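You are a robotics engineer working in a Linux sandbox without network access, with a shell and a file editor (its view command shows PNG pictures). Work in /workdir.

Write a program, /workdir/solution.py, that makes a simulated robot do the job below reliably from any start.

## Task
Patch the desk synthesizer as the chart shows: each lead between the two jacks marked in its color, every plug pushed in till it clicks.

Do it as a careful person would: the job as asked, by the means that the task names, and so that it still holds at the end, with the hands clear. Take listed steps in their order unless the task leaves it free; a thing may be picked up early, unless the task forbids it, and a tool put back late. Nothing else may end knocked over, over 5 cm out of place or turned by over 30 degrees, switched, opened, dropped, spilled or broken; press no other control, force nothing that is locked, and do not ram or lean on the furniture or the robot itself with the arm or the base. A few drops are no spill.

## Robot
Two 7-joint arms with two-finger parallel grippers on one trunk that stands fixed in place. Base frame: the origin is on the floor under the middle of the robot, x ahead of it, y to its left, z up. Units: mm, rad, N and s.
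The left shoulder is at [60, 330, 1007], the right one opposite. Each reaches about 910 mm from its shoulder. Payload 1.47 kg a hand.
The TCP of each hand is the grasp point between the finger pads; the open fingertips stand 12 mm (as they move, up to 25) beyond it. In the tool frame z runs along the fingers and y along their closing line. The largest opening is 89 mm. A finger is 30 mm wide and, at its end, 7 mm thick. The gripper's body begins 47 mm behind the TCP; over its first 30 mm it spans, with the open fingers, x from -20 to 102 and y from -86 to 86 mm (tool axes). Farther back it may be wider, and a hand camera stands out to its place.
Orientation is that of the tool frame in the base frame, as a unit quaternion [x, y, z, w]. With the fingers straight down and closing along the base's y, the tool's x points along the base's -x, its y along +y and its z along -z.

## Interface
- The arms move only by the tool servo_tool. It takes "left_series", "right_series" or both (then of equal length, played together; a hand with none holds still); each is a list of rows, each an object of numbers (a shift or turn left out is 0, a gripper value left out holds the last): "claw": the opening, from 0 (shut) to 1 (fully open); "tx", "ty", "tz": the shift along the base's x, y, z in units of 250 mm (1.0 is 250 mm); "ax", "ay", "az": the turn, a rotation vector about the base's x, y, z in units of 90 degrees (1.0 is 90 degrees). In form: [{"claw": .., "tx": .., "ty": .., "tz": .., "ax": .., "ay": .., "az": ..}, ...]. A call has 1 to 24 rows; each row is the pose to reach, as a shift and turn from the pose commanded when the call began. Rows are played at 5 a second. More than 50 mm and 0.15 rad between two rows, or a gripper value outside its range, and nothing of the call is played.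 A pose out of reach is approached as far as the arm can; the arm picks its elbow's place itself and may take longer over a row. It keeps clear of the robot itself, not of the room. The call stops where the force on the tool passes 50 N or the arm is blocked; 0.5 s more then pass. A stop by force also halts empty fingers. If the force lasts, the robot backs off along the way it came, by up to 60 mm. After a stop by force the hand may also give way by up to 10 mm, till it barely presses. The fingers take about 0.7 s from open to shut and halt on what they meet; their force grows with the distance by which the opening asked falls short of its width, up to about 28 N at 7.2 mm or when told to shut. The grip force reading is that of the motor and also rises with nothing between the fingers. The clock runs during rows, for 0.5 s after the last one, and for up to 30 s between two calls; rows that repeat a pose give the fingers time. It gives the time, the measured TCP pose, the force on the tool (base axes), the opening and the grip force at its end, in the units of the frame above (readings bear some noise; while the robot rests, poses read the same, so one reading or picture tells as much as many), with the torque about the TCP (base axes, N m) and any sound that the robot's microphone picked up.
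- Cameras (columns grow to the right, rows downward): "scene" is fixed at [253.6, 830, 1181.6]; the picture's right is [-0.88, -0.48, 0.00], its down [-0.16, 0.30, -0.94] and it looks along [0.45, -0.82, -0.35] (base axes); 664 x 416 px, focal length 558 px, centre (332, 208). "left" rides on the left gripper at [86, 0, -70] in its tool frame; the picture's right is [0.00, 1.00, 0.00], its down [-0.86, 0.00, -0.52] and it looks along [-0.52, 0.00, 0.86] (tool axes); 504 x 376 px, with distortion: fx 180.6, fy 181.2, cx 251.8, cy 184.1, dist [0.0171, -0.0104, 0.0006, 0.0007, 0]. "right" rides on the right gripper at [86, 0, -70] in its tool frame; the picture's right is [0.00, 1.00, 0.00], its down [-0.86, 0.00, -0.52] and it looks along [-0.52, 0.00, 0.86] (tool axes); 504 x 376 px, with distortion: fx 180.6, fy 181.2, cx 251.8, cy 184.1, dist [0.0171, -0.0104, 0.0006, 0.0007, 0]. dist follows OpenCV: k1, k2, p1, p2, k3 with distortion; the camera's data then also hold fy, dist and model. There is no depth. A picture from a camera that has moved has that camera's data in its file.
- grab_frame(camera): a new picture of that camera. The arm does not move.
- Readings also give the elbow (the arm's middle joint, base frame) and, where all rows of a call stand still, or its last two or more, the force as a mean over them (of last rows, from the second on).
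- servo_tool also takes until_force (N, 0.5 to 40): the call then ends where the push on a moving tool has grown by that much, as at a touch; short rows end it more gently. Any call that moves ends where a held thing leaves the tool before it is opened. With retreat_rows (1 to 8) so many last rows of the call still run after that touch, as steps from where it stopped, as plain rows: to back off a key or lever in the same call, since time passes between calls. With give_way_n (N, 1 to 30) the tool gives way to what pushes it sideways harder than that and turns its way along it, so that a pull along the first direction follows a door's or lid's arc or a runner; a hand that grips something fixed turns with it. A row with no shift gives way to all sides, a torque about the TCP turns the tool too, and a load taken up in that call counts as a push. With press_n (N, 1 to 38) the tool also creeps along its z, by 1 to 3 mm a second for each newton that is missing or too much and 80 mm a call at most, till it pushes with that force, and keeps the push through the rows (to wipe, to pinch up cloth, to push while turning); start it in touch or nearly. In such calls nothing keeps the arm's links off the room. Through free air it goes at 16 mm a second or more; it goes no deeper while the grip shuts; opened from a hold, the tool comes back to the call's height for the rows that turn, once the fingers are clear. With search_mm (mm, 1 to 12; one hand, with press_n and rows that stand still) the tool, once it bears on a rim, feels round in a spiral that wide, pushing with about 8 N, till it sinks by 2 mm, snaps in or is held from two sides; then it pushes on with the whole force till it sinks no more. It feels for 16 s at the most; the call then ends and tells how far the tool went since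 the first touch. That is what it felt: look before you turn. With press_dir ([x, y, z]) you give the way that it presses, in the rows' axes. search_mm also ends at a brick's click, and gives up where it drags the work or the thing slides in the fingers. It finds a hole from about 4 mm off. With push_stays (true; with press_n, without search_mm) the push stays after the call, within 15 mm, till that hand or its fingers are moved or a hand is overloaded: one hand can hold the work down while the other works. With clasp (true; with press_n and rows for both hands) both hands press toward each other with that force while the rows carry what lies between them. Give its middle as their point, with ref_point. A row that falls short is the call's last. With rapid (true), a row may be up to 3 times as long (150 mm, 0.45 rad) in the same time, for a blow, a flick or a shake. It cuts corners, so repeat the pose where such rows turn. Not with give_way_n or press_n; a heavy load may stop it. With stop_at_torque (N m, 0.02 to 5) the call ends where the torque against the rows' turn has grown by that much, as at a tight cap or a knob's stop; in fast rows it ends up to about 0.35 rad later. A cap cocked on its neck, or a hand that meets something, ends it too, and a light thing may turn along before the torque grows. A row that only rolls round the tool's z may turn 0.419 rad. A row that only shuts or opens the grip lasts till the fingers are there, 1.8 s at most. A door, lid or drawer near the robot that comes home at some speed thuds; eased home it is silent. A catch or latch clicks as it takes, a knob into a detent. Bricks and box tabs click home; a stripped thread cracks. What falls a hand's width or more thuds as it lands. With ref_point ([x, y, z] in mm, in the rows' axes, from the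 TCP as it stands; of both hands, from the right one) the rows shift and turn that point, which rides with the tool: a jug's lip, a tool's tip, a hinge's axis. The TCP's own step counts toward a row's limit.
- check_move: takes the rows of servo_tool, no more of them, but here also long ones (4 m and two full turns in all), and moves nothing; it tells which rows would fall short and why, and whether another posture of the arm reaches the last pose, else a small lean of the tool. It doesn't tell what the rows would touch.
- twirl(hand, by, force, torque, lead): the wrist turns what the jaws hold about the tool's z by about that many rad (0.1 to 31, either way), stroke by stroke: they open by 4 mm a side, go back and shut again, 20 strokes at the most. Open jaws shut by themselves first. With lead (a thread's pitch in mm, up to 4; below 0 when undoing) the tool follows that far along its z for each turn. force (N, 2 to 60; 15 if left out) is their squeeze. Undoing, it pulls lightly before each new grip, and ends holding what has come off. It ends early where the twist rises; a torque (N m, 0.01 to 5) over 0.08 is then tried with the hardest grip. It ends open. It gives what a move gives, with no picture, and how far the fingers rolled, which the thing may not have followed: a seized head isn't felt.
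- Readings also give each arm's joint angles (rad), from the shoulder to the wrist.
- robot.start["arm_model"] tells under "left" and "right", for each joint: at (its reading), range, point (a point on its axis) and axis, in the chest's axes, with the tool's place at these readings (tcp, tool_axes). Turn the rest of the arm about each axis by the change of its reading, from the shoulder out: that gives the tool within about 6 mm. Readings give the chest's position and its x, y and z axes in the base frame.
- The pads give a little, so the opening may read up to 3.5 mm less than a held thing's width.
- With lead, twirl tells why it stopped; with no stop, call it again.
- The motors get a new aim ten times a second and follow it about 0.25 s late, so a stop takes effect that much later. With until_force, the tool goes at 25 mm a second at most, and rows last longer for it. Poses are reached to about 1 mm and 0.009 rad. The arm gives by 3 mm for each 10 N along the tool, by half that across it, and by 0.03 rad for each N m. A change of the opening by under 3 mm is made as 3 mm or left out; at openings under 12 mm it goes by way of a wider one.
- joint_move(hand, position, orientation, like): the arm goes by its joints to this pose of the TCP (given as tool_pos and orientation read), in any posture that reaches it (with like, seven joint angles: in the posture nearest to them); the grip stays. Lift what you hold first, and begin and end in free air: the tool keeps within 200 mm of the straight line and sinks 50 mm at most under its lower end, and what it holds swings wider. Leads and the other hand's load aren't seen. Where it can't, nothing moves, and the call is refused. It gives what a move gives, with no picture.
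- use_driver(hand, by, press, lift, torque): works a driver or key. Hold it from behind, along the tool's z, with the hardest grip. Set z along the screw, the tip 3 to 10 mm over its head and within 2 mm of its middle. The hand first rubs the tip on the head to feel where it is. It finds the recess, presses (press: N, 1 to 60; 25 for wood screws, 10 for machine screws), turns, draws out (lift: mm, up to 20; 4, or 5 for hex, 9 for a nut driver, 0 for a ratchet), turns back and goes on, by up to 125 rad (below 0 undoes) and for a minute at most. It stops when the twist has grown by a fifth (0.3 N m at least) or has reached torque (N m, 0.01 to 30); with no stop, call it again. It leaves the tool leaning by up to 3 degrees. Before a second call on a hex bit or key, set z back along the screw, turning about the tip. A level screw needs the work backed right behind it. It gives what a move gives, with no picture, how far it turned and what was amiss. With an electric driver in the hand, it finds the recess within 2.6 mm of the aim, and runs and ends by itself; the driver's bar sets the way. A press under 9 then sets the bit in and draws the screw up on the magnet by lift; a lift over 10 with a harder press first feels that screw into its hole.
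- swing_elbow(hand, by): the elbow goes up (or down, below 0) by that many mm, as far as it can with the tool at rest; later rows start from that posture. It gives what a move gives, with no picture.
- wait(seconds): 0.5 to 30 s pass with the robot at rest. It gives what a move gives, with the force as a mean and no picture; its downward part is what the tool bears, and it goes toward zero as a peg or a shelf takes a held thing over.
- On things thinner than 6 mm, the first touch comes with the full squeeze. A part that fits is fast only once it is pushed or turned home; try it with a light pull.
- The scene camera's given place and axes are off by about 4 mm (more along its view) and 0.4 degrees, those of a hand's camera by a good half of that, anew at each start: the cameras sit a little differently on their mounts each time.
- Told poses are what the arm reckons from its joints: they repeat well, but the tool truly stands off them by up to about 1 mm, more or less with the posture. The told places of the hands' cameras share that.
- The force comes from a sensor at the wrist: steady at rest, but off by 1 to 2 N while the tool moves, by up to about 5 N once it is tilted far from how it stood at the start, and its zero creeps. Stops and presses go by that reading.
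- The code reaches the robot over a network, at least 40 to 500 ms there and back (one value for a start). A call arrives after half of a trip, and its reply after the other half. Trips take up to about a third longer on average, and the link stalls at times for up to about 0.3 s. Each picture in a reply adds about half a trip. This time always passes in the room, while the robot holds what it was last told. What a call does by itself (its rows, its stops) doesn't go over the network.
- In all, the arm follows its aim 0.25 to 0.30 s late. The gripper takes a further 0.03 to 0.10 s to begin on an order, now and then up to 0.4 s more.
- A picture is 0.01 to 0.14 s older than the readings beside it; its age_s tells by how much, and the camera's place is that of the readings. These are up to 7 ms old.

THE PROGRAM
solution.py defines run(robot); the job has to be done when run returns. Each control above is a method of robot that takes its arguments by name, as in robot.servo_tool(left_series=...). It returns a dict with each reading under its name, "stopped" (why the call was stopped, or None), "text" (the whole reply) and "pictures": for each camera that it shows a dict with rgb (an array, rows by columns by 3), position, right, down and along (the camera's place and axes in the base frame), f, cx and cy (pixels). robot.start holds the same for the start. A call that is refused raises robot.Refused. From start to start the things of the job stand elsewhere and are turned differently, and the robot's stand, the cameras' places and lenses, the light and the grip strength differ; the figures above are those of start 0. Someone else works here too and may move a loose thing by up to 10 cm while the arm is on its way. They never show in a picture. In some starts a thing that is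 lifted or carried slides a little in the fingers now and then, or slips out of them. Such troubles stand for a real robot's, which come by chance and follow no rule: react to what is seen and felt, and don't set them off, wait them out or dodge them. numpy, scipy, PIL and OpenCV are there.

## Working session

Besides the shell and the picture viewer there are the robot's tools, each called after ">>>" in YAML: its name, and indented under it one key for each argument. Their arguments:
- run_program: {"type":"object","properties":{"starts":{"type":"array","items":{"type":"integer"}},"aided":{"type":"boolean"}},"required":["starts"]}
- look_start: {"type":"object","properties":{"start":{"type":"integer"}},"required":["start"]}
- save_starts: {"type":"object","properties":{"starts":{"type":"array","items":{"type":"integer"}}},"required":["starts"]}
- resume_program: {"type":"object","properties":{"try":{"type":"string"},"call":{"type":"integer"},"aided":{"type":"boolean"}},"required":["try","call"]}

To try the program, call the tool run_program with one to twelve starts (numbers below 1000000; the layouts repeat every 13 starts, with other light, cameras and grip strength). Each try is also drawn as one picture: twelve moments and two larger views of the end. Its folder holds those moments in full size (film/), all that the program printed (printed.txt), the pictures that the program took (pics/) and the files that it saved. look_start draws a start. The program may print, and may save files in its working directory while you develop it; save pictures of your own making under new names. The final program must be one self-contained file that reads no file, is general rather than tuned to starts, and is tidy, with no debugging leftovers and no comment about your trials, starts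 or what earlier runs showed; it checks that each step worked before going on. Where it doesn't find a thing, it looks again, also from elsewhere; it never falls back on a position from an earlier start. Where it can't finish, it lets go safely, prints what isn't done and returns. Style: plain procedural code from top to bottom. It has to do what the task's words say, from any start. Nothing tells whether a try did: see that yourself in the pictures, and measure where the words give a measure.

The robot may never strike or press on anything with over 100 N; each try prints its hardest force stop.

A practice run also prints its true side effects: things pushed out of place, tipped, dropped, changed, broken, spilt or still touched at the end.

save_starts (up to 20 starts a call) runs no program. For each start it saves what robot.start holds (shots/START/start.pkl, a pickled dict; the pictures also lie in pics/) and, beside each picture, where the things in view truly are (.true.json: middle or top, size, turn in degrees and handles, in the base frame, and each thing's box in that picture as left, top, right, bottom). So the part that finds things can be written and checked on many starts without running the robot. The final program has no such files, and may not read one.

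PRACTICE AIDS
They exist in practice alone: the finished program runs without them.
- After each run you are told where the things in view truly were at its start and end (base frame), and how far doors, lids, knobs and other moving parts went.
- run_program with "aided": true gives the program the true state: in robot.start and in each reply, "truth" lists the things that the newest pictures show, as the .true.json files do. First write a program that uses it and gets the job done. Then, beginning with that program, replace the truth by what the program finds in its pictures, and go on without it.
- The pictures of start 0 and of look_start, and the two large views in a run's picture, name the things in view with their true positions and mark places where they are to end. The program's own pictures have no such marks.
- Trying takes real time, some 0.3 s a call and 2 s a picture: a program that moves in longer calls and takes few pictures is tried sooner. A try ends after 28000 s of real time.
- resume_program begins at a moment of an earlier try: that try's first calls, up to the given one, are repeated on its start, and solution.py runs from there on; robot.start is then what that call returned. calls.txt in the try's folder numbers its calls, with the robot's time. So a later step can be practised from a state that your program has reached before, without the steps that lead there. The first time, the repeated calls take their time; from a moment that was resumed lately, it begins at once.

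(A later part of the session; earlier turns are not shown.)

View /workdir/v/a.png

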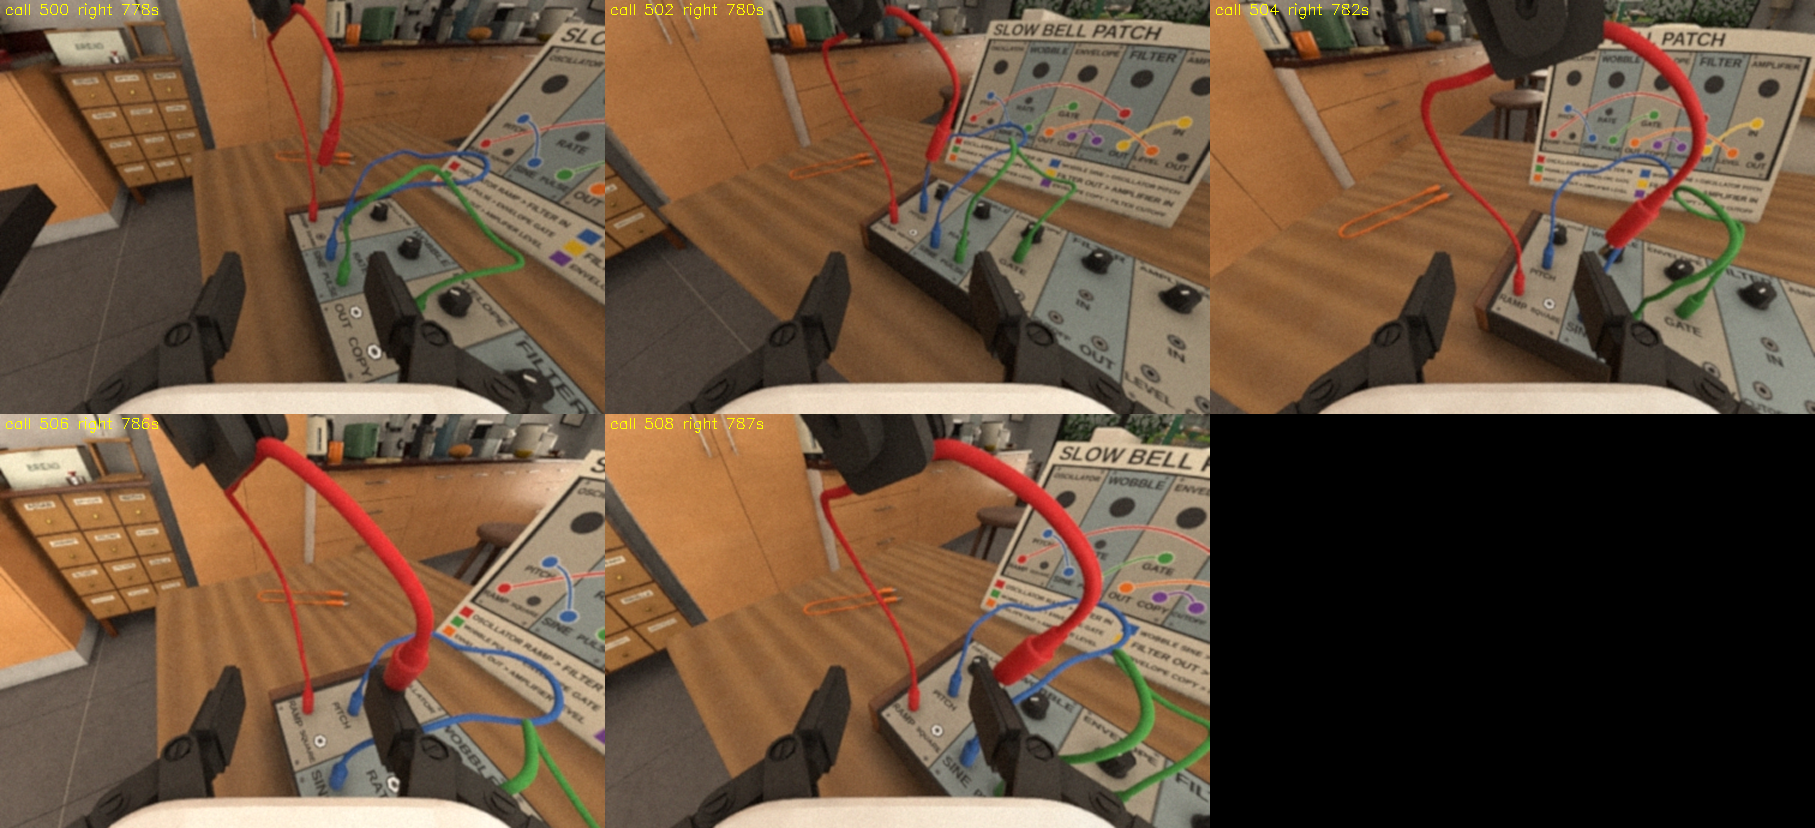

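```bash
cd /workdir && ls && wc -l src/*.py && cat src/p0_head.py src/p4_move.py
```

```text
dev
pics
runs
shots
solution.py
src
src_v1
src_v2
src_v3
src_v4
src_v5
src_v6
start0
sv
v
   96 src/p0_head.py
   84 src/p1_cam.py
  136 src/p2_panel.py
  161 src/p3_plug.py
  152 src/p4_move.py
  618 src/p5_job.py
 1247 total
"""Patch the desk synthesizer as its chart shows.

The hand cameras find the panel and read the chart. For each lead the nearer hand, the holder,
pinches the cable and lifts it, so that both plugs hang pin down. The other hand takes one plug
after the other from the air and pushes it into its jack till it clicks. The holder keeps the
cable up meanwhile and then leans its arch back, away from the jacks that are still open.
Lengths are in mm, forces in N and angles in rad, in the base frame.
"""
import itertools

import cv2
import numpy as np
from scipy.optimize import least_squares
from scipy.sparse.csgraph import dijkstra
from scipy.spatial.distance import cdist
from scipy.spatial.transform import Rotation
import pickle, time  #DBG

UP = np.array([0.0, 0.0, 1.0])
SIDE = {"left": 1, "right": -1}
OTHER = {"left": "right", "right": "left"}

# The panel, from its middle: to the right, to the back, up. Each module has a back jack and two front jacks.
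MODULES = 68.0 * np.arange(-2, 3)
JACKS = np.array([(u + du, v, 0) for u in MODULES for du, v in ((0, -8.5), (-17, -52.5), (17, -52.5))])
SCREWS = np.array([(u + du, v, -0.6) for u in MODULES for du in (-27, 27) for v in (-78.5, 78.5)])
KNOBS = np.array([(u, 41, 0) for u in MODULES])
MARKS = np.vstack([JACKS, SCREWS])
TABLE_HEIGHT = 740.0
PANEL_RISE = 56.7
CHART_SCALE, CHART_LEAN, CHART_RISE = 1.15, np.radians(30), 152.5

# A plug along its axis, from its middle: the end of its sleeve, both ends of its body and its pin's tip.
SLEEVE_END, BODY_BACK, BODY_FRONT, PIN_TIP = -25.5, -15.5, 10.5, 25.5
BODY_RADIUS = 6.0

# How far the fingers lean forward from straight down: to insert a plug, steeply or as usual, and to look around.
STEEP_TILT, WORK_TILT, LEVEL_TILT = np.radians([69, 72, 80])

# Hue (degrees) of each lead's colour, and how far from it the hue may lie.
HUES = {"red": (357, 13), "orange": (27, 15), "yellow": (56, 18), "green": (118, 35), "blue": (219, 20), "purple": (279, 25)}

state = {}


class Trouble(Exception):
    """A step did not work."""


def LOG(*a):  #DBG
    with open('log.txt', 'a') as f:  #DBG
        print('%6.1f' % state.get('reading', {}).get('time', 0), *[np.round(x, 2).tolist() if isinstance(x, (np.ndarray, float)) else x for x in a], file=f)  #DBG
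#DBG
#DBG
# ---------------------------------------------------------------- geometry

def unit(vector):
    return vector / np.linalg.norm(vector, axis=-1, keepdims=True)


def heading(azimuth):
    return np.array([np.cos(azimuth), np.sin(azimuth), 0.0])


def turn(rotation_vector):
    return Rotation.from_rotvec(rotation_vector).as_matrix()


def tilted(azimuth, tilt):
    """Tool axes with the fingers leaning forward from straight down by tilt, the camera on top."""
    along = heading(azimuth) * np.sin(tilt) - UP * np.cos(tilt)
    top = heading(azimuth) * np.cos(tilt) + UP * np.sin(tilt)
    return np.column_stack([top, np.cross(along, top), along])


def board_axes(azimuth, rise=0.0):
    """Rows: to the right, to the back and out of a board whose back is raised by the angle rise."""
    right = heading(azimuth - np.pi / 2)
    back = heading(azimuth) * np.cos(rise) + UP * np.sin(rise)
    return np.array([right, back, np.cross(right, back)])


def on_panel(panel, points):
    """Base coordinates of points on a panel that stands at (x, y, z, azimuth)."""
    return panel[:3] + np.asarray(points, float) @ board_axes(panel[3])


def on_chart(chart, points):
    """Base coordinates of panel points as drawn on a chart at (x, y, z, azimuth, lean)."""
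    return chart[:3] + CHART_SCALE * points @ board_axes(chart[3], np.pi / 2 - chart[4])


def grid(*ranges):
    return np.stack(np.meshgrid(*ranges, indexing="ij"), -1).reshape(-1, len(ranges)).astype(float)


# ---------------------------------------------------------------- the robot

class Spy:  #DBG
    def __init__(self, robot): self.robot = robot  #DBG
    def __getattr__(self, name): return getattr(self.robot, name)  #DBG
    def grab_frame(self, camera):  #DBG
        reply = self.robot.grab_frame(camera=camera); state['truth'] = reply.get('truth'); return reply  #DBG
#DBG
#DBG
# Joint angles with the elbow up and the hand bent up from the forearm, or down from it.
WRIST_RAISED = [0, 0.5, 0, 2.6, 0, -1.3, 0]
WRIST_LOWERED = [0, 0.6, 0, 1.8, 0, 0.8, 0]
# From the shoulder to the wrist, and from there to the TCP: along the fingers and across them.
ARM_REACH, HAND_LENGTH, WRIST_OFFSET = 632.0, 258.0, 76.0


def call(control, **arguments):
    """Use one of the robot's controls and keep its readings."""
    before = {h: opening(h) for h in SIDE}  #DBG
    try:
        state["reading"] = getattr(state["robot"], control)(**arguments)
    except state["robot"].Refused as refusal:
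        raise Trouble(f"the robot refused {control}: {refusal}") from refusal
    state["clicked"] |= any(sound in str(state["reading"].get("heard")) for sound in ("snap", "click"))
    for h in SIDE:  #DBG
        if control == 'servo_tool' and 1 < before[h] < 14 and 'claw' not in str(arguments.get(h + '_series')) and abs(before[h] - opening(h)) > 1.5: LOG('   opening', h, before[h], opening(h))  #DBG
    if state["reading"]["stopped"] or state["reading"].get("heard"):  #DBG
        LOG('   !', control, str(state["reading"]["stopped"])[:90], state["reading"].get("heard"))  #DBG
    return state["reading"]


def pose(hand):
    reading = state["reading"]
    return np.array(reading[hand + "_tool_pos"], float), Rotation.from_quat(reading[hand + "_orientation"]).as_matrix()


def shoulder(hand):
    return np.array([60.0, 330.0 * SIDE[hand], 1007.0])


def force(hand):
    return np.array(state["reading"][hand + "_contact_force"], float)


def opening(hand):
    return state["reading"][hand + "_opening"]


def look(hand, tag=''):
    """A picture from a hand's camera, with the camera where it truly sits as far as that is known."""
    picture = state["robot"].grab_frame(camera=hand)["pictures"][hand]
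    picture = dict(picture, truth=state.pop('truth', None))  #DBG
    view = dict(picture, hand=hand, position=np.array(picture["position"], float),
                axes=np.array([picture["right"], picture["down"], picture["along"]], float))
    state['n'] = state.get('n', 0) + 1  #DBG
    pickle.dump(dict(remounted(view, state["mounts"][hand]), poses={h: pose(h) for h in SIDE}, st={k: v for k, v in state.items() if k not in ('robot', 'reading', 'tables')}, opening={h: opening(h) for h in SIDE}), open('%03d_%s_%s.pkl' % (state['n'], hand[0], tag), 'wb'))  #DBG
    LOG('look', state['n'], hand, tag)  #DBG
    return remounted(view, state["mounts"][hand])


def row(shift, spin=np.zeros(3)):
    return dict(zip(("tx", "ty", "tz", "ax", "ay", "az"), map(float, np.r_[shift / 250, spin / (np.pi / 2)])))


def step_to(hand, position, axes):
    """The shift and the rotation vector that take a hand to a pose."""
    here, now = pose(hand)
    return position - here, Rotation.from_matrix(axes @ now.T).as_rotvec()


def move(targets, speed=200.0, width=None, **options):
    """Take the hands in straight lines to their (position, axes), easing in and out. Gives why it stopped, or None."""
    steps = {hand: step_to(hand, *target) for hand, target in targets.items()}
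    length = max(max(np.linalg.norm(shift) / (speed / 5), np.linalg.norm(spin) / 0.13) for shift, spin in steps.values())
    count = int(np.ceil(1.5 * length)) + 1
    shares = np.linspace(0, 1, count + 1)
    shares = shares ** 2 * (3 - 2 * shares)
    for first in range(0, count, 24):
        series = {hand + "_series": [row(shift * share, spin * share) for share in shares[first + 1:first + 25] - shares[first]]
                  for hand, (shift, spin) in steps.items()}
        if width is not None:
            for rows in series.values():
                rows[0]["claw"] = width / 89
        if call("servo_tool", **series, **options)["stopped"]:
            break
    return state["reading"]["stopped"]


def go(targets, speed=200.0, width=None):
    """Move through free air, and make sure that the hands have arrived."""
    for _ in range(2):
        move(targets, speed, width)
        misses = [step_to(hand, *target) for hand, target in targets.items()]
        if all(np.linalg.norm(shift) < 8 and np.linalg.norm(spin) < 0.08 for shift, spin in misses):
            return
        LOG('short', misses, [state["reading"][h + "_joint angles"] for h in targets])  #DBG
    raise Trouble("a hand could not get to its place")


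def look_from(hand, position, axes, width=None, tag=''):
    go({hand: (position, axes)}, width=width)
    return look(hand, tag)


def set_fingers(hand, width):
    call("servo_tool", **{hand + "_series": [{"claw": width / 89}]})


def holds_plug(hand):
    return 8.0 < opening(hand) < 14.5


def holds_cable(hand):
    return 1.2 < opening(hand) < 5.0


def rest_pose(hand):
    return np.array([540.0, 300.0 * SIDE[hand], 980.0]), tilted(-0.6 * SIDE[hand], LEVEL_TILT)


def bend_arm(hand, position, axes, like):
    """Take a hand to a pose by its joints. It swings wide in this, so it first goes up and away from the panel."""
    for x, y, z in ((570, 350, 1000), (620, 400, 960), (520, 420, 1050)):
        move({hand: (np.array([x, y * SIDE[hand], z], float), pose(hand)[1])}, speed=240)
        try:
            call("joint_move", hand=hand, position=position.tolist(), like=like, orientation=Rotation.from_matrix(axes).as_quat().tolist())
            LOG('bent', hand, state["reading"][hand + "_joint angles"], state["reading"][hand + "_elbow"])  #DBG
            return
        except Trouble:
            LOG('refused', hand, pose(hand)[0], state["reading"][hand + "_joint angles"])  #DBG
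            continue
    raise Trouble("an arm found no way to its posture")


def take_posture(hand, position, axes, like):
    """Bring an empty hand to a pose, with its arm bent the way it is in the posture like."""
    joints = np.array(state["reading"][hand + "_joint angles"])
    if joints[5] * like[5] < 0 or abs(joints[[0, 2, 4]]).max() > 1.4 or np.linalg.norm(step_to(hand, position, axes)[1]) > 2.2:
        bend_arm(hand, position, axes, like)
    else:
        go({hand: (position, axes)}, speed=240)
    LOG('posture', hand, state["reading"][hand + "_joint angles"], state["reading"][hand + "_elbow"])  #DBG


def rest(hand):
    """Bring an empty hand to its side, elbow and wrist raised: from there the level hand reaches the whole panel."""
    take_posture(hand, *rest_pose(hand), WRIST_RAISED)
    if state["reading"][hand + "_elbow"][2] < 1200:
        call("swing_elbow", hand=hand, by=150)
        LOG('elbow', hand, state["reading"][hand + "_joint angles"], state["reading"][hand + "_elbow"])  #DBG
```

```bash
cd /workdir && cat src/p5_job.py
```

```text
# ---------------------------------------------------------------- finding the things

def look_at_table(hand, outward=350.0, height=950.0):
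    take_posture(hand, np.array([620.0, outward * SIDE[hand], height]), tilted(0, np.radians(35)), WRIST_LOWERED)
    set_fingers(hand, 89)
    state["tables"][hand] = look(hand, 'table')
    return state["tables"][hand]


def front_views(hand, panel):
    """Pictures of the panel from before its front edge, where no cable stands in the hand's way."""
    side = SIDE[hand]
    axes = tilted(panel[3] / 2 - 0.35 * side, np.radians(66))
    views = [look_from(hand, on_panel(panel, [-side * outward, -115, 65]), axes, 89, 'front') for outward in (-60, 30, 120)]
    rest(hand)
    return views


def find_panel(hand, play):
    """The panel's place: roughly from the first viewpoint that shows its design, then closely from its marks."""
    for outward, swing, tilt in ((60, 25, 62), (190, 30, 68), (-60, 35, 68), (300, 40, 72)):
        axes = tilted(np.radians(-swing * SIDE[hand]), np.radians(tilt))
        panel = search_panel(look_from(hand, np.array([540.0, outward * SIDE[hand], 940.0]), axes, 89, 'panel'))
        if panel is not None:
            views = front_views(hand, panel)
            panel = max((fit_panel([view], panel, 18, play) for view in views), key=lambda fit: fit[2])[0]
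            panel, _, count = fit_panel(views, panel, 6, play)
            LOG('found panel', count)  #DBG
            if count >= 15:
                return panel
    raise Trouble("the synthesizer is not to be seen")


def survey():
    """Find the panel, learn how the cameras sit and see colours, and give the jacks of each colour on the chart."""
    for hand in SIDE:
        look_at_table(hand)
        rest(hand)
    for _ in range(3):
        panel, views = find_panel("left", 1.0), []
        for hand, side in SIDE.items():
            for outward, back, up, swing, tilt in ((110, -20, 50, 10, 55), (0, -20, 90, -25, 55), (-50, -80, 55, -35, 75),
                                                   (70, -70, 45, -15, 72), (50, -60, 115, -10, 85)):
                axes = tilted(panel[3] + np.radians(side * swing), np.radians(tilt))
                views.append(look_from(hand, on_panel(panel, [-side * outward, back, up]), axes, 89, 'sv'))
            rest(hand)
        state["panel"], errors, count = fit_panel(views, panel, 8, 1.0)
        LOG('survey', count)  #DBG
        if count < 70:
            continue
        state["casts"] = {hand: colour_cast([view for view in views if view["hand"] == hand], state["panel"]) for hand in SIDE}
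        LOG('casts', *state["casts"].values())  #DBG
        for view in views[::-1]:
            reading = read_chart(remounted(view, errors[view["hand"]]), table_height())
            if reading:
                patch, state["chart"] = reading
                state["mounts"] = errors
                return patch
    raise Trouble("the panel and the chart could not be made out")


def table_height():
    return state["panel"][2] - PANEL_RISE


def gap_to_case(points):
    """How far the points lie from the synthesizer, seen from above."""
    flat = (points - state["panel"][:3]) @ board_axes(state["panel"][3])[:2].T
    return np.linalg.norm(np.maximum(abs(flat) - [189, 87], 0), axis=-1)


def choose_hold(lead, view):
    """The best place to pinch a lead on the table: in reach, free, at the right length from a plug, and not missed before."""
    plugs = lying_plugs(view, lead["colour"])
    spots = grid(np.arange(496, 900, 2), np.arange(-720, 721, 2), [table_height() + 2])
    spots, directions, merits = cable_holds([view], lead["colour"], spots[on_open_table(view, spots)])
    if not len(spots):
        return {"merit": -np.inf}
    tilts = np.full(len(spots), 2.0)
    for tilt in np.radians(np.arange(40, 3, -4)):
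        wrists = spots + 70 * UP + (HAND_LENGTH + 25) * (np.cos(tilt) * UP - np.sin(tilt) * directions)
        tilts[np.linalg.norm(wrists - shoulder(view["hand"]), axis=1) < ARM_REACH] = tilt
    lengths, steps = along_cable(spots, np.reshape([plug[0] for plug in plugs], (-1, 3)))
    under_case = np.any((gap_to_case(spots) < 14) & (lengths < 210))
    aheads = np.where(np.sum(steps * directions, 1) < 0, -1, 1)
    merits = merits - ramp(abs(lengths - HOLD_LENGTH), 0, 40) - 0.8 * (lengths > 210) - 0.15 * (aheads < 0)
    merits = merits - 1.5 * ramp(gap_to_case(spots), 50, 32) - tilts ** 2
    for spot in lead["missed"]:
        merits = merits - 0.7 * (np.linalg.norm(spots - spot, axis=1) < 15)
    best = merits.argmax()
    LOG('hold', view['hand'], lead["colour"], merits[best], lengths[best], gap_to_case(spots[best]), np.degrees(tilts[best]), aheads[best], under_case, spots[best], directions[best])  #DBG
    return {"merit": merits[best] + 3 * (min(plugs[0][2], 0.85) - 0.85 if plugs else -0.25), "spot": spots[best],
            "direction": directions[best], "tilt": tilts[best], "ahead": aheads[best], "under case": under_case,
            "fits": abs(lengths[best] - HOLD_LENGTH) < 28, "seen from": view["position"]}


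def find_hold(lead):
    """The hand that can pinch a lead, and where. Each hand looks from several places if need be."""
    for hand in sorted(SIDE, key=lambda hand: -choose_hold(lead, state["tables"][hand])["merit"]):
        for outward, height, least in ((350, 950, 0.1), (470, 950, -0.2), (220, 1030, -0.4), (380, 1000, -1.8)):
            hold = choose_hold(lead, look_at_table(hand, outward, height))
            if hold["merit"] > least:
                return hand, hold
        rest(hand)
    raise Trouble("the lead is not to be seen on the table")


def watching_pose(place, azimuth, distance):
    """The pose from which a hand's camera sees a place, with the TCP that far from it."""
    return place - distance * heading(azimuth) + (10 + 0.25 * distance) * UP, tilted(azimuth, LEVEL_TILT)


def watch(hand, place, azimuth, distance, tag=''):
    return look_from(hand, *watching_pose(place, azimuth, distance), 70, tag)


def find_hanging(hand, colour, place, span, azimuth):
    """Middle and axis of the lowest plug that hangs within span of a place, once it is still."""
    for attempt in range(4):
        views = [watch(hand, place, azimuth + swing + attempt % 2 * np.sign(azimuth) / 6, 115, 'far_' + colour) for swing in (0.3, -0.3)]
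        plug = hanging_plug(views, colour, place, span)
        if plug:
            views = [watch(hand, plug[0], azimuth + swing, 65, 'close_' + colour) for swing in (-0.4, 0.4, 0)]
            plug = hanging_plug(views, colour, plug[0], (24, 24, 15))
            if plug and plug[2] < 0.1 + 0.02 * attempt:
                return plug[:2]
        call("wait", seconds=2)
    raise Trouble("no hanging plug is to be seen")


# ---------------------------------------------------------------- holding the cable

# Where a pinched cable lies in the tool frame, and how far from a plug's middle it is best pinched.
PINCH = np.array([-5.0, 0.0, 22.0])
HOLD_LENGTH = 133.0


def pinch_point(hand):
    position, axes = pose(hand)
    return position + axes @ PINCH


def pinching_pose(spot, direction, tilt):
    """The pose in which the fingertips stand on both sides of a cable: on the table, or well below a raised cable."""
    axes = tilted(np.arctan2(direction[1], direction[0]), tilt)
    return np.append(spot[:2], max(spot[2] - 14, table_height())) - 5 * direction - axes @ [-15, 0, 25], axes


def holding_pose(lead, point):
    """The pose in which the holder has its cable at a point, with the shorter end toward the other hand."""
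    side = SIDE[lead["holder"]]
    for tilt in np.radians(np.arange(30, 76, 3)):
        along = tilted(np.radians(-30 * side), tilt)[:, 2]
        if np.linalg.norm(point - shoulder(lead["holder"]) - (HAND_LENGTH + PINCH[2]) * along) < ARM_REACH - 10:
            break
    across = lead["ahead"] * unit(np.cross(along, heading(np.radians(-80 * side))))
    axes = np.column_stack([np.cross(across, along), across, along])
    return point - axes @ PINCH, axes


def hanging_point(hand):
    """Where a holder shows its lead to the other hand."""
    return np.array([650.0, 30.0 * SIDE[hand], 1240.0])


def pinch(hand, colour, hold):
    """Find a cable's place and height from close by, and shut the fingertips on it. Tells whether they have it."""
    spot, direction = hold["spot"], hold["direction"]
    position, axes = pinching_pose(spot, direction, hold["tilt"])
    go({hand: (position + 130 * UP, axes)}, width=30)
    views = [look_from(hand, position + 65 * UP + shift * axes[:, 1], axes, None, 'near_' + colour) for shift in (-25, 25, 0)]
    sight = (hold["seen from"] - spot) / (hold["seen from"] - spot)[2]
    nearby = grid(np.arange(-6, 7, 3), np.arange(-9, 10), np.arange(0, 43, 3)) @ [direction, np.cross(UP, direction), sight]
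    spots, directions, merits = cable_holds(views, colour, spot + nearby)
    LOG('near0', len(spots), float(merits.max(initial=-9)))  #DBG
    if not np.any(merits > -0.3):
        return False
    best = np.argmax(merits + spots[:, 2] / 100)
    LOG('near', spots[best] - spot, directions[best], merits[best])  #DBG
    position, axes = pinching_pose(spots[best], directions[best] * np.sign(directions[best] @ direction), hold["tilt"])
    go({hand: (position + 45 * UP, axes)}, width=14)
    go({hand: (position + 8 * UP, axes)}, speed=80)
    for _ in range(2):
        move({hand: (position - 4 * UP, axes)}, until_force=2.5)
        LOG('touch', pose(hand)[0] - position, force(hand))  #DBG
        if pose(hand)[0][2] < position[2] + 1.8:
            set_fingers(hand, 0)
            break
    LOG('picked', opening(hand))  #DBG
    return holds_cable(hand)


def lift_lead(lead):
    """Take a lead off the table by its cable, so that its plugs hang beside the panel."""
    hand, hold = find_hold(lead)
    if not pinch(hand, lead["colour"], hold):
        lead["missed"].append(hold["spot"])
        set_fingers(hand, 16)
        go({hand: (pose(hand)[0] + 130 * UP, pose(hand)[1])})
        raise Trouble("the fingers missed the cable")
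    lead.update(holder=hand, ahead=hold["ahead"], missed=[], tries=3 * hold["fits"])
    position, axes = pose(hand)
    go({hand: (position + 45 * UP, axes)}, speed=100)
    if hold["under case"]:
        # Drawn out sideways, a cable that runs under the case does not drag it along.
        go({hand: (position + 60 * UP + [0, 180 * SIDE[hand], 0], axes)}, speed=80)
    LOG('raised', opening(hand), force(hand))  #DBG
    outward = max(pose(hand)[0][1] * SIDE[hand], state["panel"][1] * SIDE[hand] + 270)
    for height in (1000, 1240):
        go({hand: holding_pose(lead, np.array([620.0, outward * SIDE[hand], height]))}, speed=160)
        if not holds_cable(hand):
            raise Trouble("the cable has slipped out")
    look(hand, 'up_' + lead['colour'])  #DBG
    LOG('lifted', opening(hand), force(hand), state["reading"][hand + "_joint angles"])  #DBG
    if lead["colour"] in state['lay']:  #DBG
        state['lay'].remove(lead["colour"]); lead["tries"] = 0; hold["fits"] = False  #DBG
    if not hold["fits"]:
        raise Trouble("it has to be laid out and taken again")
    rest(OTHER[hand])


def over_panel(right, back, up):
    """A direction given in the panel's axes."""
    return unit(np.array([right, back, up], float) @ board_axes(state["panel"][3]))


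def sleeve_top(jack):
    return on_panel(state["panel"], JACKS[jack] + (BODY_FRONT - SLEEVE_END) * UP)


def support_pose(lead, sleeve, way):
    """The holder's pose that keeps the cable up from a plug's sleeve, as nearly along way as the seated end allows."""
    point = sleeve + lead["legs"][-1] * way
    if len(lead["legs"]) == 2:
        seated = sleeve_top(lead["seated"][0])
        for share in np.linspace(0, 1, 41):
            point = sleeve + lead["legs"][1] * unit((1 - share) * way + share * unit(seated - sleeve))
            if np.linalg.norm(point - seated) < lead["legs"][0]:
                break
    return holding_pose(lead, point)


def lean_back(lead):
    """Bend the arch of a plugged lead toward the panel's back, and let it go where it no longer springs into the fingers."""
    hand = lead["holder"]
    for up in (0.45, 1.1) if holds_cable(hand) else ():
        go({hand: support_pose(lead, sleeve_top(lead["seated"][-1]), over_panel(-0.3 * SIDE[hand], 1, up))}, speed=100)
    release_cable(lead)


def release_cable(lead):
    """Open the holder, draw it off the cable with care, and bring it to its side."""
    hand, lead["holder"] = lead["holder"], None
    set_fingers(hand, 30)
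    position, axes = pose(hand)
    look(hand, 'open_' + lead['colour'])  #DBG
    if state.get('dip') and lead["seated"]:  #DBG
        move({hand: (position + 25 * axes[:, 2] + 10 * UP, axes)}, until_force=5); look(hand, 'dip_' + lead['colour'])  #DBG
    clear = np.append(position[:2] - 100 * axes[:2, 2], max(position[2] + 40, 1020))
    for _ in range(3):
        if not lead["seated"] or not move({hand: (clear, axes)}, until_force=3.5):
            break
        # The arch has caught on a finger. It slides off once its plugs lie straight ahead of the wide open hand.
        LOG('HOOKED', pose(hand)[0], force(hand))  #DBG
        look(hand, 'hook_' + lead['colour']); look(OTHER[hand], 'hook_' + lead['colour'])  #DBG
        foot = np.mean([sleeve_top(jack) for jack in lead["seated"]], 0)
        move({hand: (foot - 110 * axes[:, 2] + 15 * UP, axes)}, speed=60, width=89)
        look(hand, 'unhook_' + lead['colour']); look(OTHER[hand], 'unhook_' + lead['colour'])  #DBG
        clear = foot - 240 * axes[:, 2] + 15 * UP
    go({hand: (np.append(clear[:2], max(clear[2], 1020)), axes)}, speed=150)
    go({hand: (np.array([600.0, 350.0 * SIDE[hand], 1030.0]), tilted(0, np.radians(35)))})


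def free_lane(hand, colour):
    """The y of the barest strip of table at a hand's side, as that hand last saw it, but for the lead of this colour."""
    view = state["tables"][hand]
    lanes = state["panel"][1] + SIDE[hand] * np.arange(290, 501, 10)
    strips = grid(np.arange(540, 800, 3), np.arange(-60, 61, 3), [table_height()]) + np.outer(lanes, [0, 1, 0])[:, None]
    warmths = sample(warmth(view), view, strips)
    taken = sample(lead_map(view), view, strips) + 0.3 * (abs(warmths - np.median(warmths)) > 0.4)
    own = sample(cv2.dilate(colour_map(view, colour), np.ones((3, 3))), view, strips)
    return lanes[np.sum(taken * (1 - own), 1).argmin()]


def put_down(hand, colour):
    """Drag the lead that hangs from a hand out along a free strip of the table, so that it lies without kinks, and let it go."""
    y = free_lane(hand, colour)
    position, axes = pose(hand)
    along = tilted(np.arctan2(y - shoulder(hand)[1], 700), np.radians(50))[:, 2]
    LOG('put down', y)  #DBG
    go({hand: (np.append(position[:2], 1200), axes)}, speed=130)
    axes = Rotation.align_vectors([along], [axes[:, 2]])[0].as_matrix() @ axes
    for x, height in ((640, 460), (790, 310), (700, 215), (615, 135), (540, 60)):
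< truncated lines 294-307 >
...dle, axis, azimuth, steep):
    """The pose in which the fingers take a hanging plug, level enough for the camera to pass its cable, the wrist off the table."""
    lean = np.cross(-UP, axis)
    leaning = turn(lean * np.arcsin(np.linalg.norm(lean)) / max(np.linalg.norm(lean), 1e-9))
    pitch = np.arcsin(axis @ heading(azimuth))
    wrist_clear = np.arccos(max(table_height() + 135 - middle[2], -HAND_LENGTH) / HAND_LENGTH)
    tilt, below = (STEEP_TILT, GRIP_BELOW + 2) if steep else (WORK_TILT + np.clip(-pitch, 0, 0.1), GRIP_BELOW)
    axes = leaning @ tilted(azimuth, min(tilt, wrist_clear - pitch))
    return middle + leaning @ (below * UP - GRIP_AHEAD * heading(azimuth)), axes


def catch(lead, jack):
    """Take the held lead's next plug from the air, ready for a jack, and note how long its end of the cable is."""
    holder, hand = lead["holder"], OTHER[lead["holder"]]
    azimuth = -0.7 * SIDE[hand]
    if lead["seated"]:
        first, length = lead["seated"][0], lead["legs"][0]
        offset = np.array([-15 * SIDE[hand], -85 - JACKS[first, 1]])
        point = sleeve_top(first) + length * over_panel(*offset, np.sqrt(length ** 2 - offset @ offset))
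        place, span = point + [0, 35 * SIDE[hand], length - 315], (60, 60, 45)
    else:
        point = hanging_point(holder)
        place, span = point - 223 * UP, (80, 80, 60)
        go({holder: holding_pose(lead, point)}, speed=160)
    go({holder: holding_pose(lead, point), hand: watching_pose(place, azimuth + 0.3, 115)}, speed=140)
    if not holds_cable(holder):
        raise Trouble("the cable has slipped out")
    middle, axis = find_hanging(hand, lead["colour"], place, span, azimuth)
    length = np.linalg.norm(middle + SLEEVE_END * axis - pinch_point(holder)) - 5
    lead["legs"][len(lead["seated"]):] = [length]
    LOG('legs', np.array(lead['legs']))  #DBG
    if not lead["seated"] and not 165 < length < 234:
        lead["tries"] = 0
        raise Trouble("it has to be laid out and taken again")
    # At a back jack that is reached from the side, the box under the hand stands over the case and has to clear it.
    steep = jack % 3 == 0 and abs(work_azimuth(hand, jack) - state["panel"][3]) > 0.5
    position, axes = catching_pose(middle, axis, azimuth, steep)
    go({hand: (position - 45 * heading(azimuth), axes)}, width=30)
    go({hand: (position, axes)}, speed=100)
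    set_fingers(hand, 0)
    position, axes = pose(hand)
    LOG('caught', opening(hand), (middle - position) @ axes, axis @ axes, 'from pinch', middle - pinch_point(holder), axis)  #DBG
    if not holds_plug(hand):
        raise Trouble("the fingers missed the plug")
    state["held"][hand] = (middle - position) @ axes * [1, 0, 1], unit(axis @ axes * [1, 0, 1])


def plug_pose(hand, tip, azimuth):
    """The pose in which a hand holds its plug upright with the pin's tip at a place."""
    middle, axis = state["held"][hand]
    axes = tilted(azimuth, np.arctan2(-axis[0], axis[2]))
    return tip + PIN_TIP * UP - axes @ middle, axes


def work_azimuth(hand, jack):
    """The way in which a hand points at a jack: as nearly from the front as the arm reaches with its wrist bent."""
    way = on_panel(state["panel"], JACKS[jack] + 26 * UP) - shoulder(hand)
    for inward in np.radians(np.arange(15, 46, 2)):
        azimuth = state["panel"][3] / 2 - SIDE[hand] * inward
        along = tilted(azimuth, WORK_TILT)[:, 2]
        reach = np.hypot(way @ along - HAND_LENGTH, np.linalg.norm(np.cross(way, along)) + WRIST_OFFSET)
        if reach < ARM_REACH or SIDE[hand] * (azimuth - np.arctan2(way[1], way[0])) < 0.2:
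            break
    return azimuth


def carry(lead, tip, azimuth, follow=0.0):
    """Bring the held plug's tip to a place. The holder comes along and stands ready for the plug to sink by follow."""
    holder, hand = lead["holder"], OTHER[lead["holder"]]
    way = over_panel(0.1 * SIDE[hand], 0.12, 1)
    if lead["seated"]:
        # However short this end is, the holder stays far enough aside and back to leave room for the other hand's camera.
        way = over_panel(30 * SIDE[hand], 20, np.sqrt(max(lead["legs"][1], 45) ** 2 - 30 ** 2 - 20 ** 2))
    go({hand: plug_pose(hand, tip, azimuth), holder: support_pose(lead, tip + (PIN_TIP - SLEEVE_END - follow) * UP, way)}, speed=140)
    if not holds_plug(hand):
        raise Trouble("the plug has slipped out")
    if not lead["seated"] and not holds_cable(holder):
        raise Trouble("the cable has slipped out")


def aim(lead, jack, azimuth):
    """Bring the held plug just over a jack. Gives the jack's place as the same hand's camera sees it between the fingers."""
    hand, panel = OTHER[lead["holder"]], state["panel"]
    hole = on_panel(panel, JACKS[jack])
    carry(lead, on_panel(panel, [JACKS[jack, 0], -90, max(pose(hand)[0][2] - hole[2] - 140, 65)]), azimuth)
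    carry(lead, hole + 50 * UP, azimuth)
    holes = find_holes(look(hand, 'above_' + lead['colour']), panel, 0.45)
    gaps = np.linalg.norm(holes - hole, axis=1)
    LOG('hole', holes[gaps.argmin()] - hole if len(holes) else None, len(holes))  #DBG
    if np.any(gaps < 3.5):
        hole = holes[gaps.argmin()]
    elif jack not in lead["hidden"]:
        lead["hidden"].append(jack)
        raise Trouble("the jack does not show at its place")
    carry(lead, hole + 12 * UP, azimuth, 12 + PIN_LENGTH)
    look(hand, 'hover_' + lead['colour'])  #DBG
    return hole


def push(hand, free, limit, lowest):
    """Push straight down, giving way to side forces, till a click, a force limit or a lowest height of the TCP."""
    axes = pose(hand)[1]
    for _ in range(16):
        load = force(hand) - free
        if state["clicked"] or load[2] > limit or pose(hand)[0][2] < lowest:
            break
        shift, spin = np.array([0.2 * load[0], 0.2 * load[1], -3.5]), step_to(hand, pose(hand)[0], axes)[1]
        call("servo_tool", **{hand + "_series": [row(shift / 2, spin / 2), row(shift, spin)]})
        LOG('push', pose(hand)[0] - state['seat'], force(hand) - free)  #DBG


def ease(hand, free):
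    """Give way till the hand barely presses."""
    for _ in range(5):
        load = force(hand) - free
        if np.linalg.norm(load) < 4:
            break
        call("servo_tool", **{hand + "_series": [row(load * [0.2, 0.2, 0.5])]})


def enter(hand, hole, azimuth):
    """Lower the pin into its hole, feeling for it if it lands on the rim. Gives whether it is in, and the force on the free hand."""
    for _ in range(2):
        move({hand: plug_pose(hand, hole + 3 * UP, azimuth)})
    call("wait", seconds=0.5)
    free, rim = force(hand), plug_pose(hand, hole, azimuth)[0][2]
    move({hand: plug_pose(hand, hole - 8 * UP, azimuth)}, speed=20, until_force=6)
    LOG('down', pose(hand)[0] - state['seat'], force(hand) - free)  #DBG
    touch = pose(hand)[0][2]

    def inside():
        return state["clicked"] or pose(hand)[0][2] < max(rim - 7.5, min(rim - 3, touch - 2.3))

    if touch < rim - 2:
        push(hand, free, 8, rim - 8)
    if not inside():
        ease(hand, free)
        call("servo_tool", **{hand + "_series": [{}] * 10}, press_n=9, search_mm=5, press_dir=[0, 0, -1])
        LOG('search', pose(hand)[0] - state['seat'], force(hand) - free)  #DBG
    return inside(), free


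def press_home(hand, free, seat, axes):
    """Push an entered plug on till it clicks. seat is the TCP's height with the plug home."""
    if state['force_shoulder'] and state['lead']['seated'][-1] != 12: seat -= 0.001; push(hand, free, 5, seat + 6)  #DBG
    else: push(hand, free, 25, seat - 4)  #DBG
    #FINAL push(hand, free, 25, seat - 4)
    ease(hand, free)
    for _ in range(3):
        if not state["clicked"]:
            # Shut on the sleeve, the fingers bear on the body's shoulder and cannot slide along the plug.
            set_fingers(hand, 20)
            move({hand: (np.append(pose(hand)[0][:2], seat + 32), axes)}, speed=80)
            set_fingers(hand, 0)
            LOG('shoulder', opening(hand))  #DBG
            push(hand, free, 40, seat + 10)
            ease(hand, free)


def insert(lead, jack):
    """Push the held plug into a jack till it clicks, and draw the hand back."""
    hand = OTHER[lead["holder"]]
    azimuth = work_azimuth(hand, jack)
    hole = aim(lead, jack, azimuth)
    seat, axes = plug_pose(hand, hole - PIN_LENGTH * UP, azimuth)
    LOG('insert', hand, jack, np.degrees(azimuth - state["panel"][3]), state["reading"][hand + "_joint angles"])  #DBG
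    state["clicked"] = False
    state['seat'] = seat  #DBG
    # The fingers centre the plug between them, so only its place along them is in doubt.
    for ahead in (0, -6, 6):
        entered, free = enter(hand, hole + ahead * heading(azimuth), azimuth)
        if entered:
            break
        move({hand: (pose(hand)[0] + 10 * UP, axes)})
    else:
        carry(lead, hole + 50 * UP, azimuth)
        raise Trouble("the pin did not find its hole")
    lead["seated"].append(jack)
    press_home(hand, free, seat[2], axes)
    if state["clicked"]:
        lead["clicked"].append(jack)
    set_fingers(hand, 20)
    position = pose(hand)[0]
    go({hand: (position - 45 * heading(azimuth) + 8 * UP, axes)}, speed=100)
    go({hand: (position - 110 * heading(azimuth) + 70 * UP, axes)})


# ---------------------------------------------------------------- the job

def back_out(lead):
    """Free the working hand. Hold the lead up for another try, or lay it back on the table if this hold is no good."""
    holder, hand = lead["holder"], OTHER[lead["holder"]]
    lead["tries"] -= 1
    if not holds_cable(holder):
        release_cable(lead)
        if holds_plug(hand) and not lead["seated"]:
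            put_down(hand, lead["colour"])
    set_fingers(hand, 30)
    position, axes = pose(hand)
    go({hand: (position - 70 * unit(axes[:, 2] * [1, 1, 0]) + 30 * UP, axes)}, speed=120)
    rest(hand)
    if not lead["holder"]:
        return
    if len(lead["seated"]) == 1:
        point = sleeve_top(lead["seated"][0]) + (lead["legs"][0] - 15) * over_panel(-0.3 * SIDE[holder], 0.15, 1)
        go({holder: holding_pose(lead, point)}, speed=100)
    elif not lead["seated"] and lead["tries"] > 0:
        go({holder: holding_pose(lead, hanging_point(holder))}, speed=130)
    elif not lead["seated"]:
        put_down(holder, lead["colour"])
        release_cable(lead)


def patch_lead(colour, jacks):
    """Put both plugs of a lead into their jacks, the one on the holder's side first. Gives the jacks in which a plug clicked."""
    lead = {"colour": colour, "holder": None, "seated": [], "clicked": [], "legs": [], "missed": [], "hidden": []}
    state['lead'] = lead  #DBG
    for _ in range(12):
        try:
            if lead["holder"]:
                hand = OTHER[lead["holder"]]
                back_out(lead)
                state["panel"] = find_panel(hand, 0.2)
            if lead["seated"] and not lead["holder"]:
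                break
            if not lead["holder"]:
                lift_lead(lead)
            for jack in jacks[::SIDE[lead["holder"]]]:
                if jack not in lead["seated"]:
                    catch(lead, jack)
                    insert(lead, jack)
            hand = OTHER[lead["holder"]]
            lean_back(lead)
            look(hand, 'end_' + colour)  #DBG
            rest(hand)
            break
        except Trouble as trouble:
            print(f"{colour} lead: {trouble}")
            LOG('TROUBLE', colour, str(trouble), opening('left'), opening('right'))  #DBG
            look('left', 'trouble'); look('right', 'trouble')  #DBG
            state['nt'] = state.get('nt', 0) + 1  #DBG
            if state['nt'] > 9: raise  #DBG
    if lead["holder"]:
        lead["tries"] = 0
        back_out(lead)
    if lead["holder"]:
        lean_back(lead)
    return lead["clicked"]


def next_colour(patch):
    """The lead to do next. A module's back jack has to be filled before its front jacks, which hide it from the hand."""
    def rank(colour):
        backs = {jack // 3 for other in patch if other != colour for jack in patch[other] if jack % 3 == 0}
        blocking = any(jack // 3 in backs for jack in patch[colour])
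        return blocking, all(jack % 3 for jack in patch[colour]), np.ptp(JACKS[patch[colour], 0])

    return min(patch, key=rank)


def plugs_seen(patch):
    """The jacks in which, seen from both sides, a plug of the chart's colour stands."""
    for hand in SIDE:
        rest(hand)
    views = [view for hand in SIDE for view in front_views(hand, state["panel"])]
    panel = fit_panel(views, state["panel"], 12, 0.2)[0]
    seen = set()
    for colour, jacks in patch.items():
        maps = [colour_map(view, colour) for view in views]
        for jack in jacks:
            body = on_panel(panel, JACKS[jack] + np.outer([6, 11, 16, 21], UP))
            if sum(sample(image, view, body).mean() > 0.5 for image, view in zip(maps, views)) >= 2:
                seen.add(jack)
    return seen


def shove():  #DBG
    for hand in SIDE: look_at_table(hand); rest(hand)  #DBG
    P = find_panel("left", 1.0)  #DBG
    far = np.linalg.norm(on_panel(P, JACKS[12] + 26 * UP) - shoulder('left'))  #DBG
    rng = np.random.default_rng(int(state["robot"].start["pictures"]["left"]["rgb"].sum()))  #DBG
    u, amount = 120, rng.uniform(15, 32)  #DBG
    axes = tilted(P[3], np.radians(55)); at = lambda v, z: on_panel(P, [u, v, z]) - 25 * axes[:, 2]  #DBG
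    h = 'right' if at(0, 0)[1] < 0 else 'left'  #DBG
    go({h: (at(-130, 60), axes)}, width=0); go({h: (at(-105, -25), axes)}); move({h: (at(-87 + amount, -25), axes)}, speed=25)  #DBG
    move({h: (at(-110, -20), axes)}); go({h: (at(-130, 80), axes)}); rest(h)  #DBG
    LOG('SHOVED', far, u, amount)  #DBG
#DBG
#DBG
def run(robot):
    state.update(robot=robot, reading=robot.start, mounts={hand: np.zeros(6) for hand in SIDE}, tables={}, held={}, clicked=False)
    state["robot"] = Spy(robot)  #DBG
    state.update(dip=False, lay=[], force_shoulder=bool(robot.start.get('truth')))  #DBG
    patch, done = {}, set()
    try:
        if robot.start.get("truth"): shove()  #DBG
        patch = survey()
        LOG('FAR', np.linalg.norm(on_panel(state["panel"], JACKS[12] + 26 * UP) - shoulder('left')), np.linalg.norm(on_panel(state["panel"], JACKS[1] + 26 * UP) - shoulder('right')))  #DBG
        waiting = dict(patch)
        while waiting:
            colour = next_colour(waiting)
            done.update(patch_lead(colour, waiting.pop(colour)))
        done &= plugs_seen(patch)
    except Trouble as trouble:
        LOG('TROUBLE fatal', str(trouble))  #DBG
        print(f"Stopped: {trouble}.")
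        call("servo_tool", left_series=[{"claw": 0.5}], right_series=[{"claw": 0.5}])
    missing = [f"{colour} lead ({len(done & set(jacks))} of 2 plugs in)" for colour, jacks in patch.items() if not done >= set(jacks)]
    if missing or not patch:
        print("Not done:", ", ".join(missing) or "all leads")
    else:
        print("All leads are patched as the chart shows.")
```

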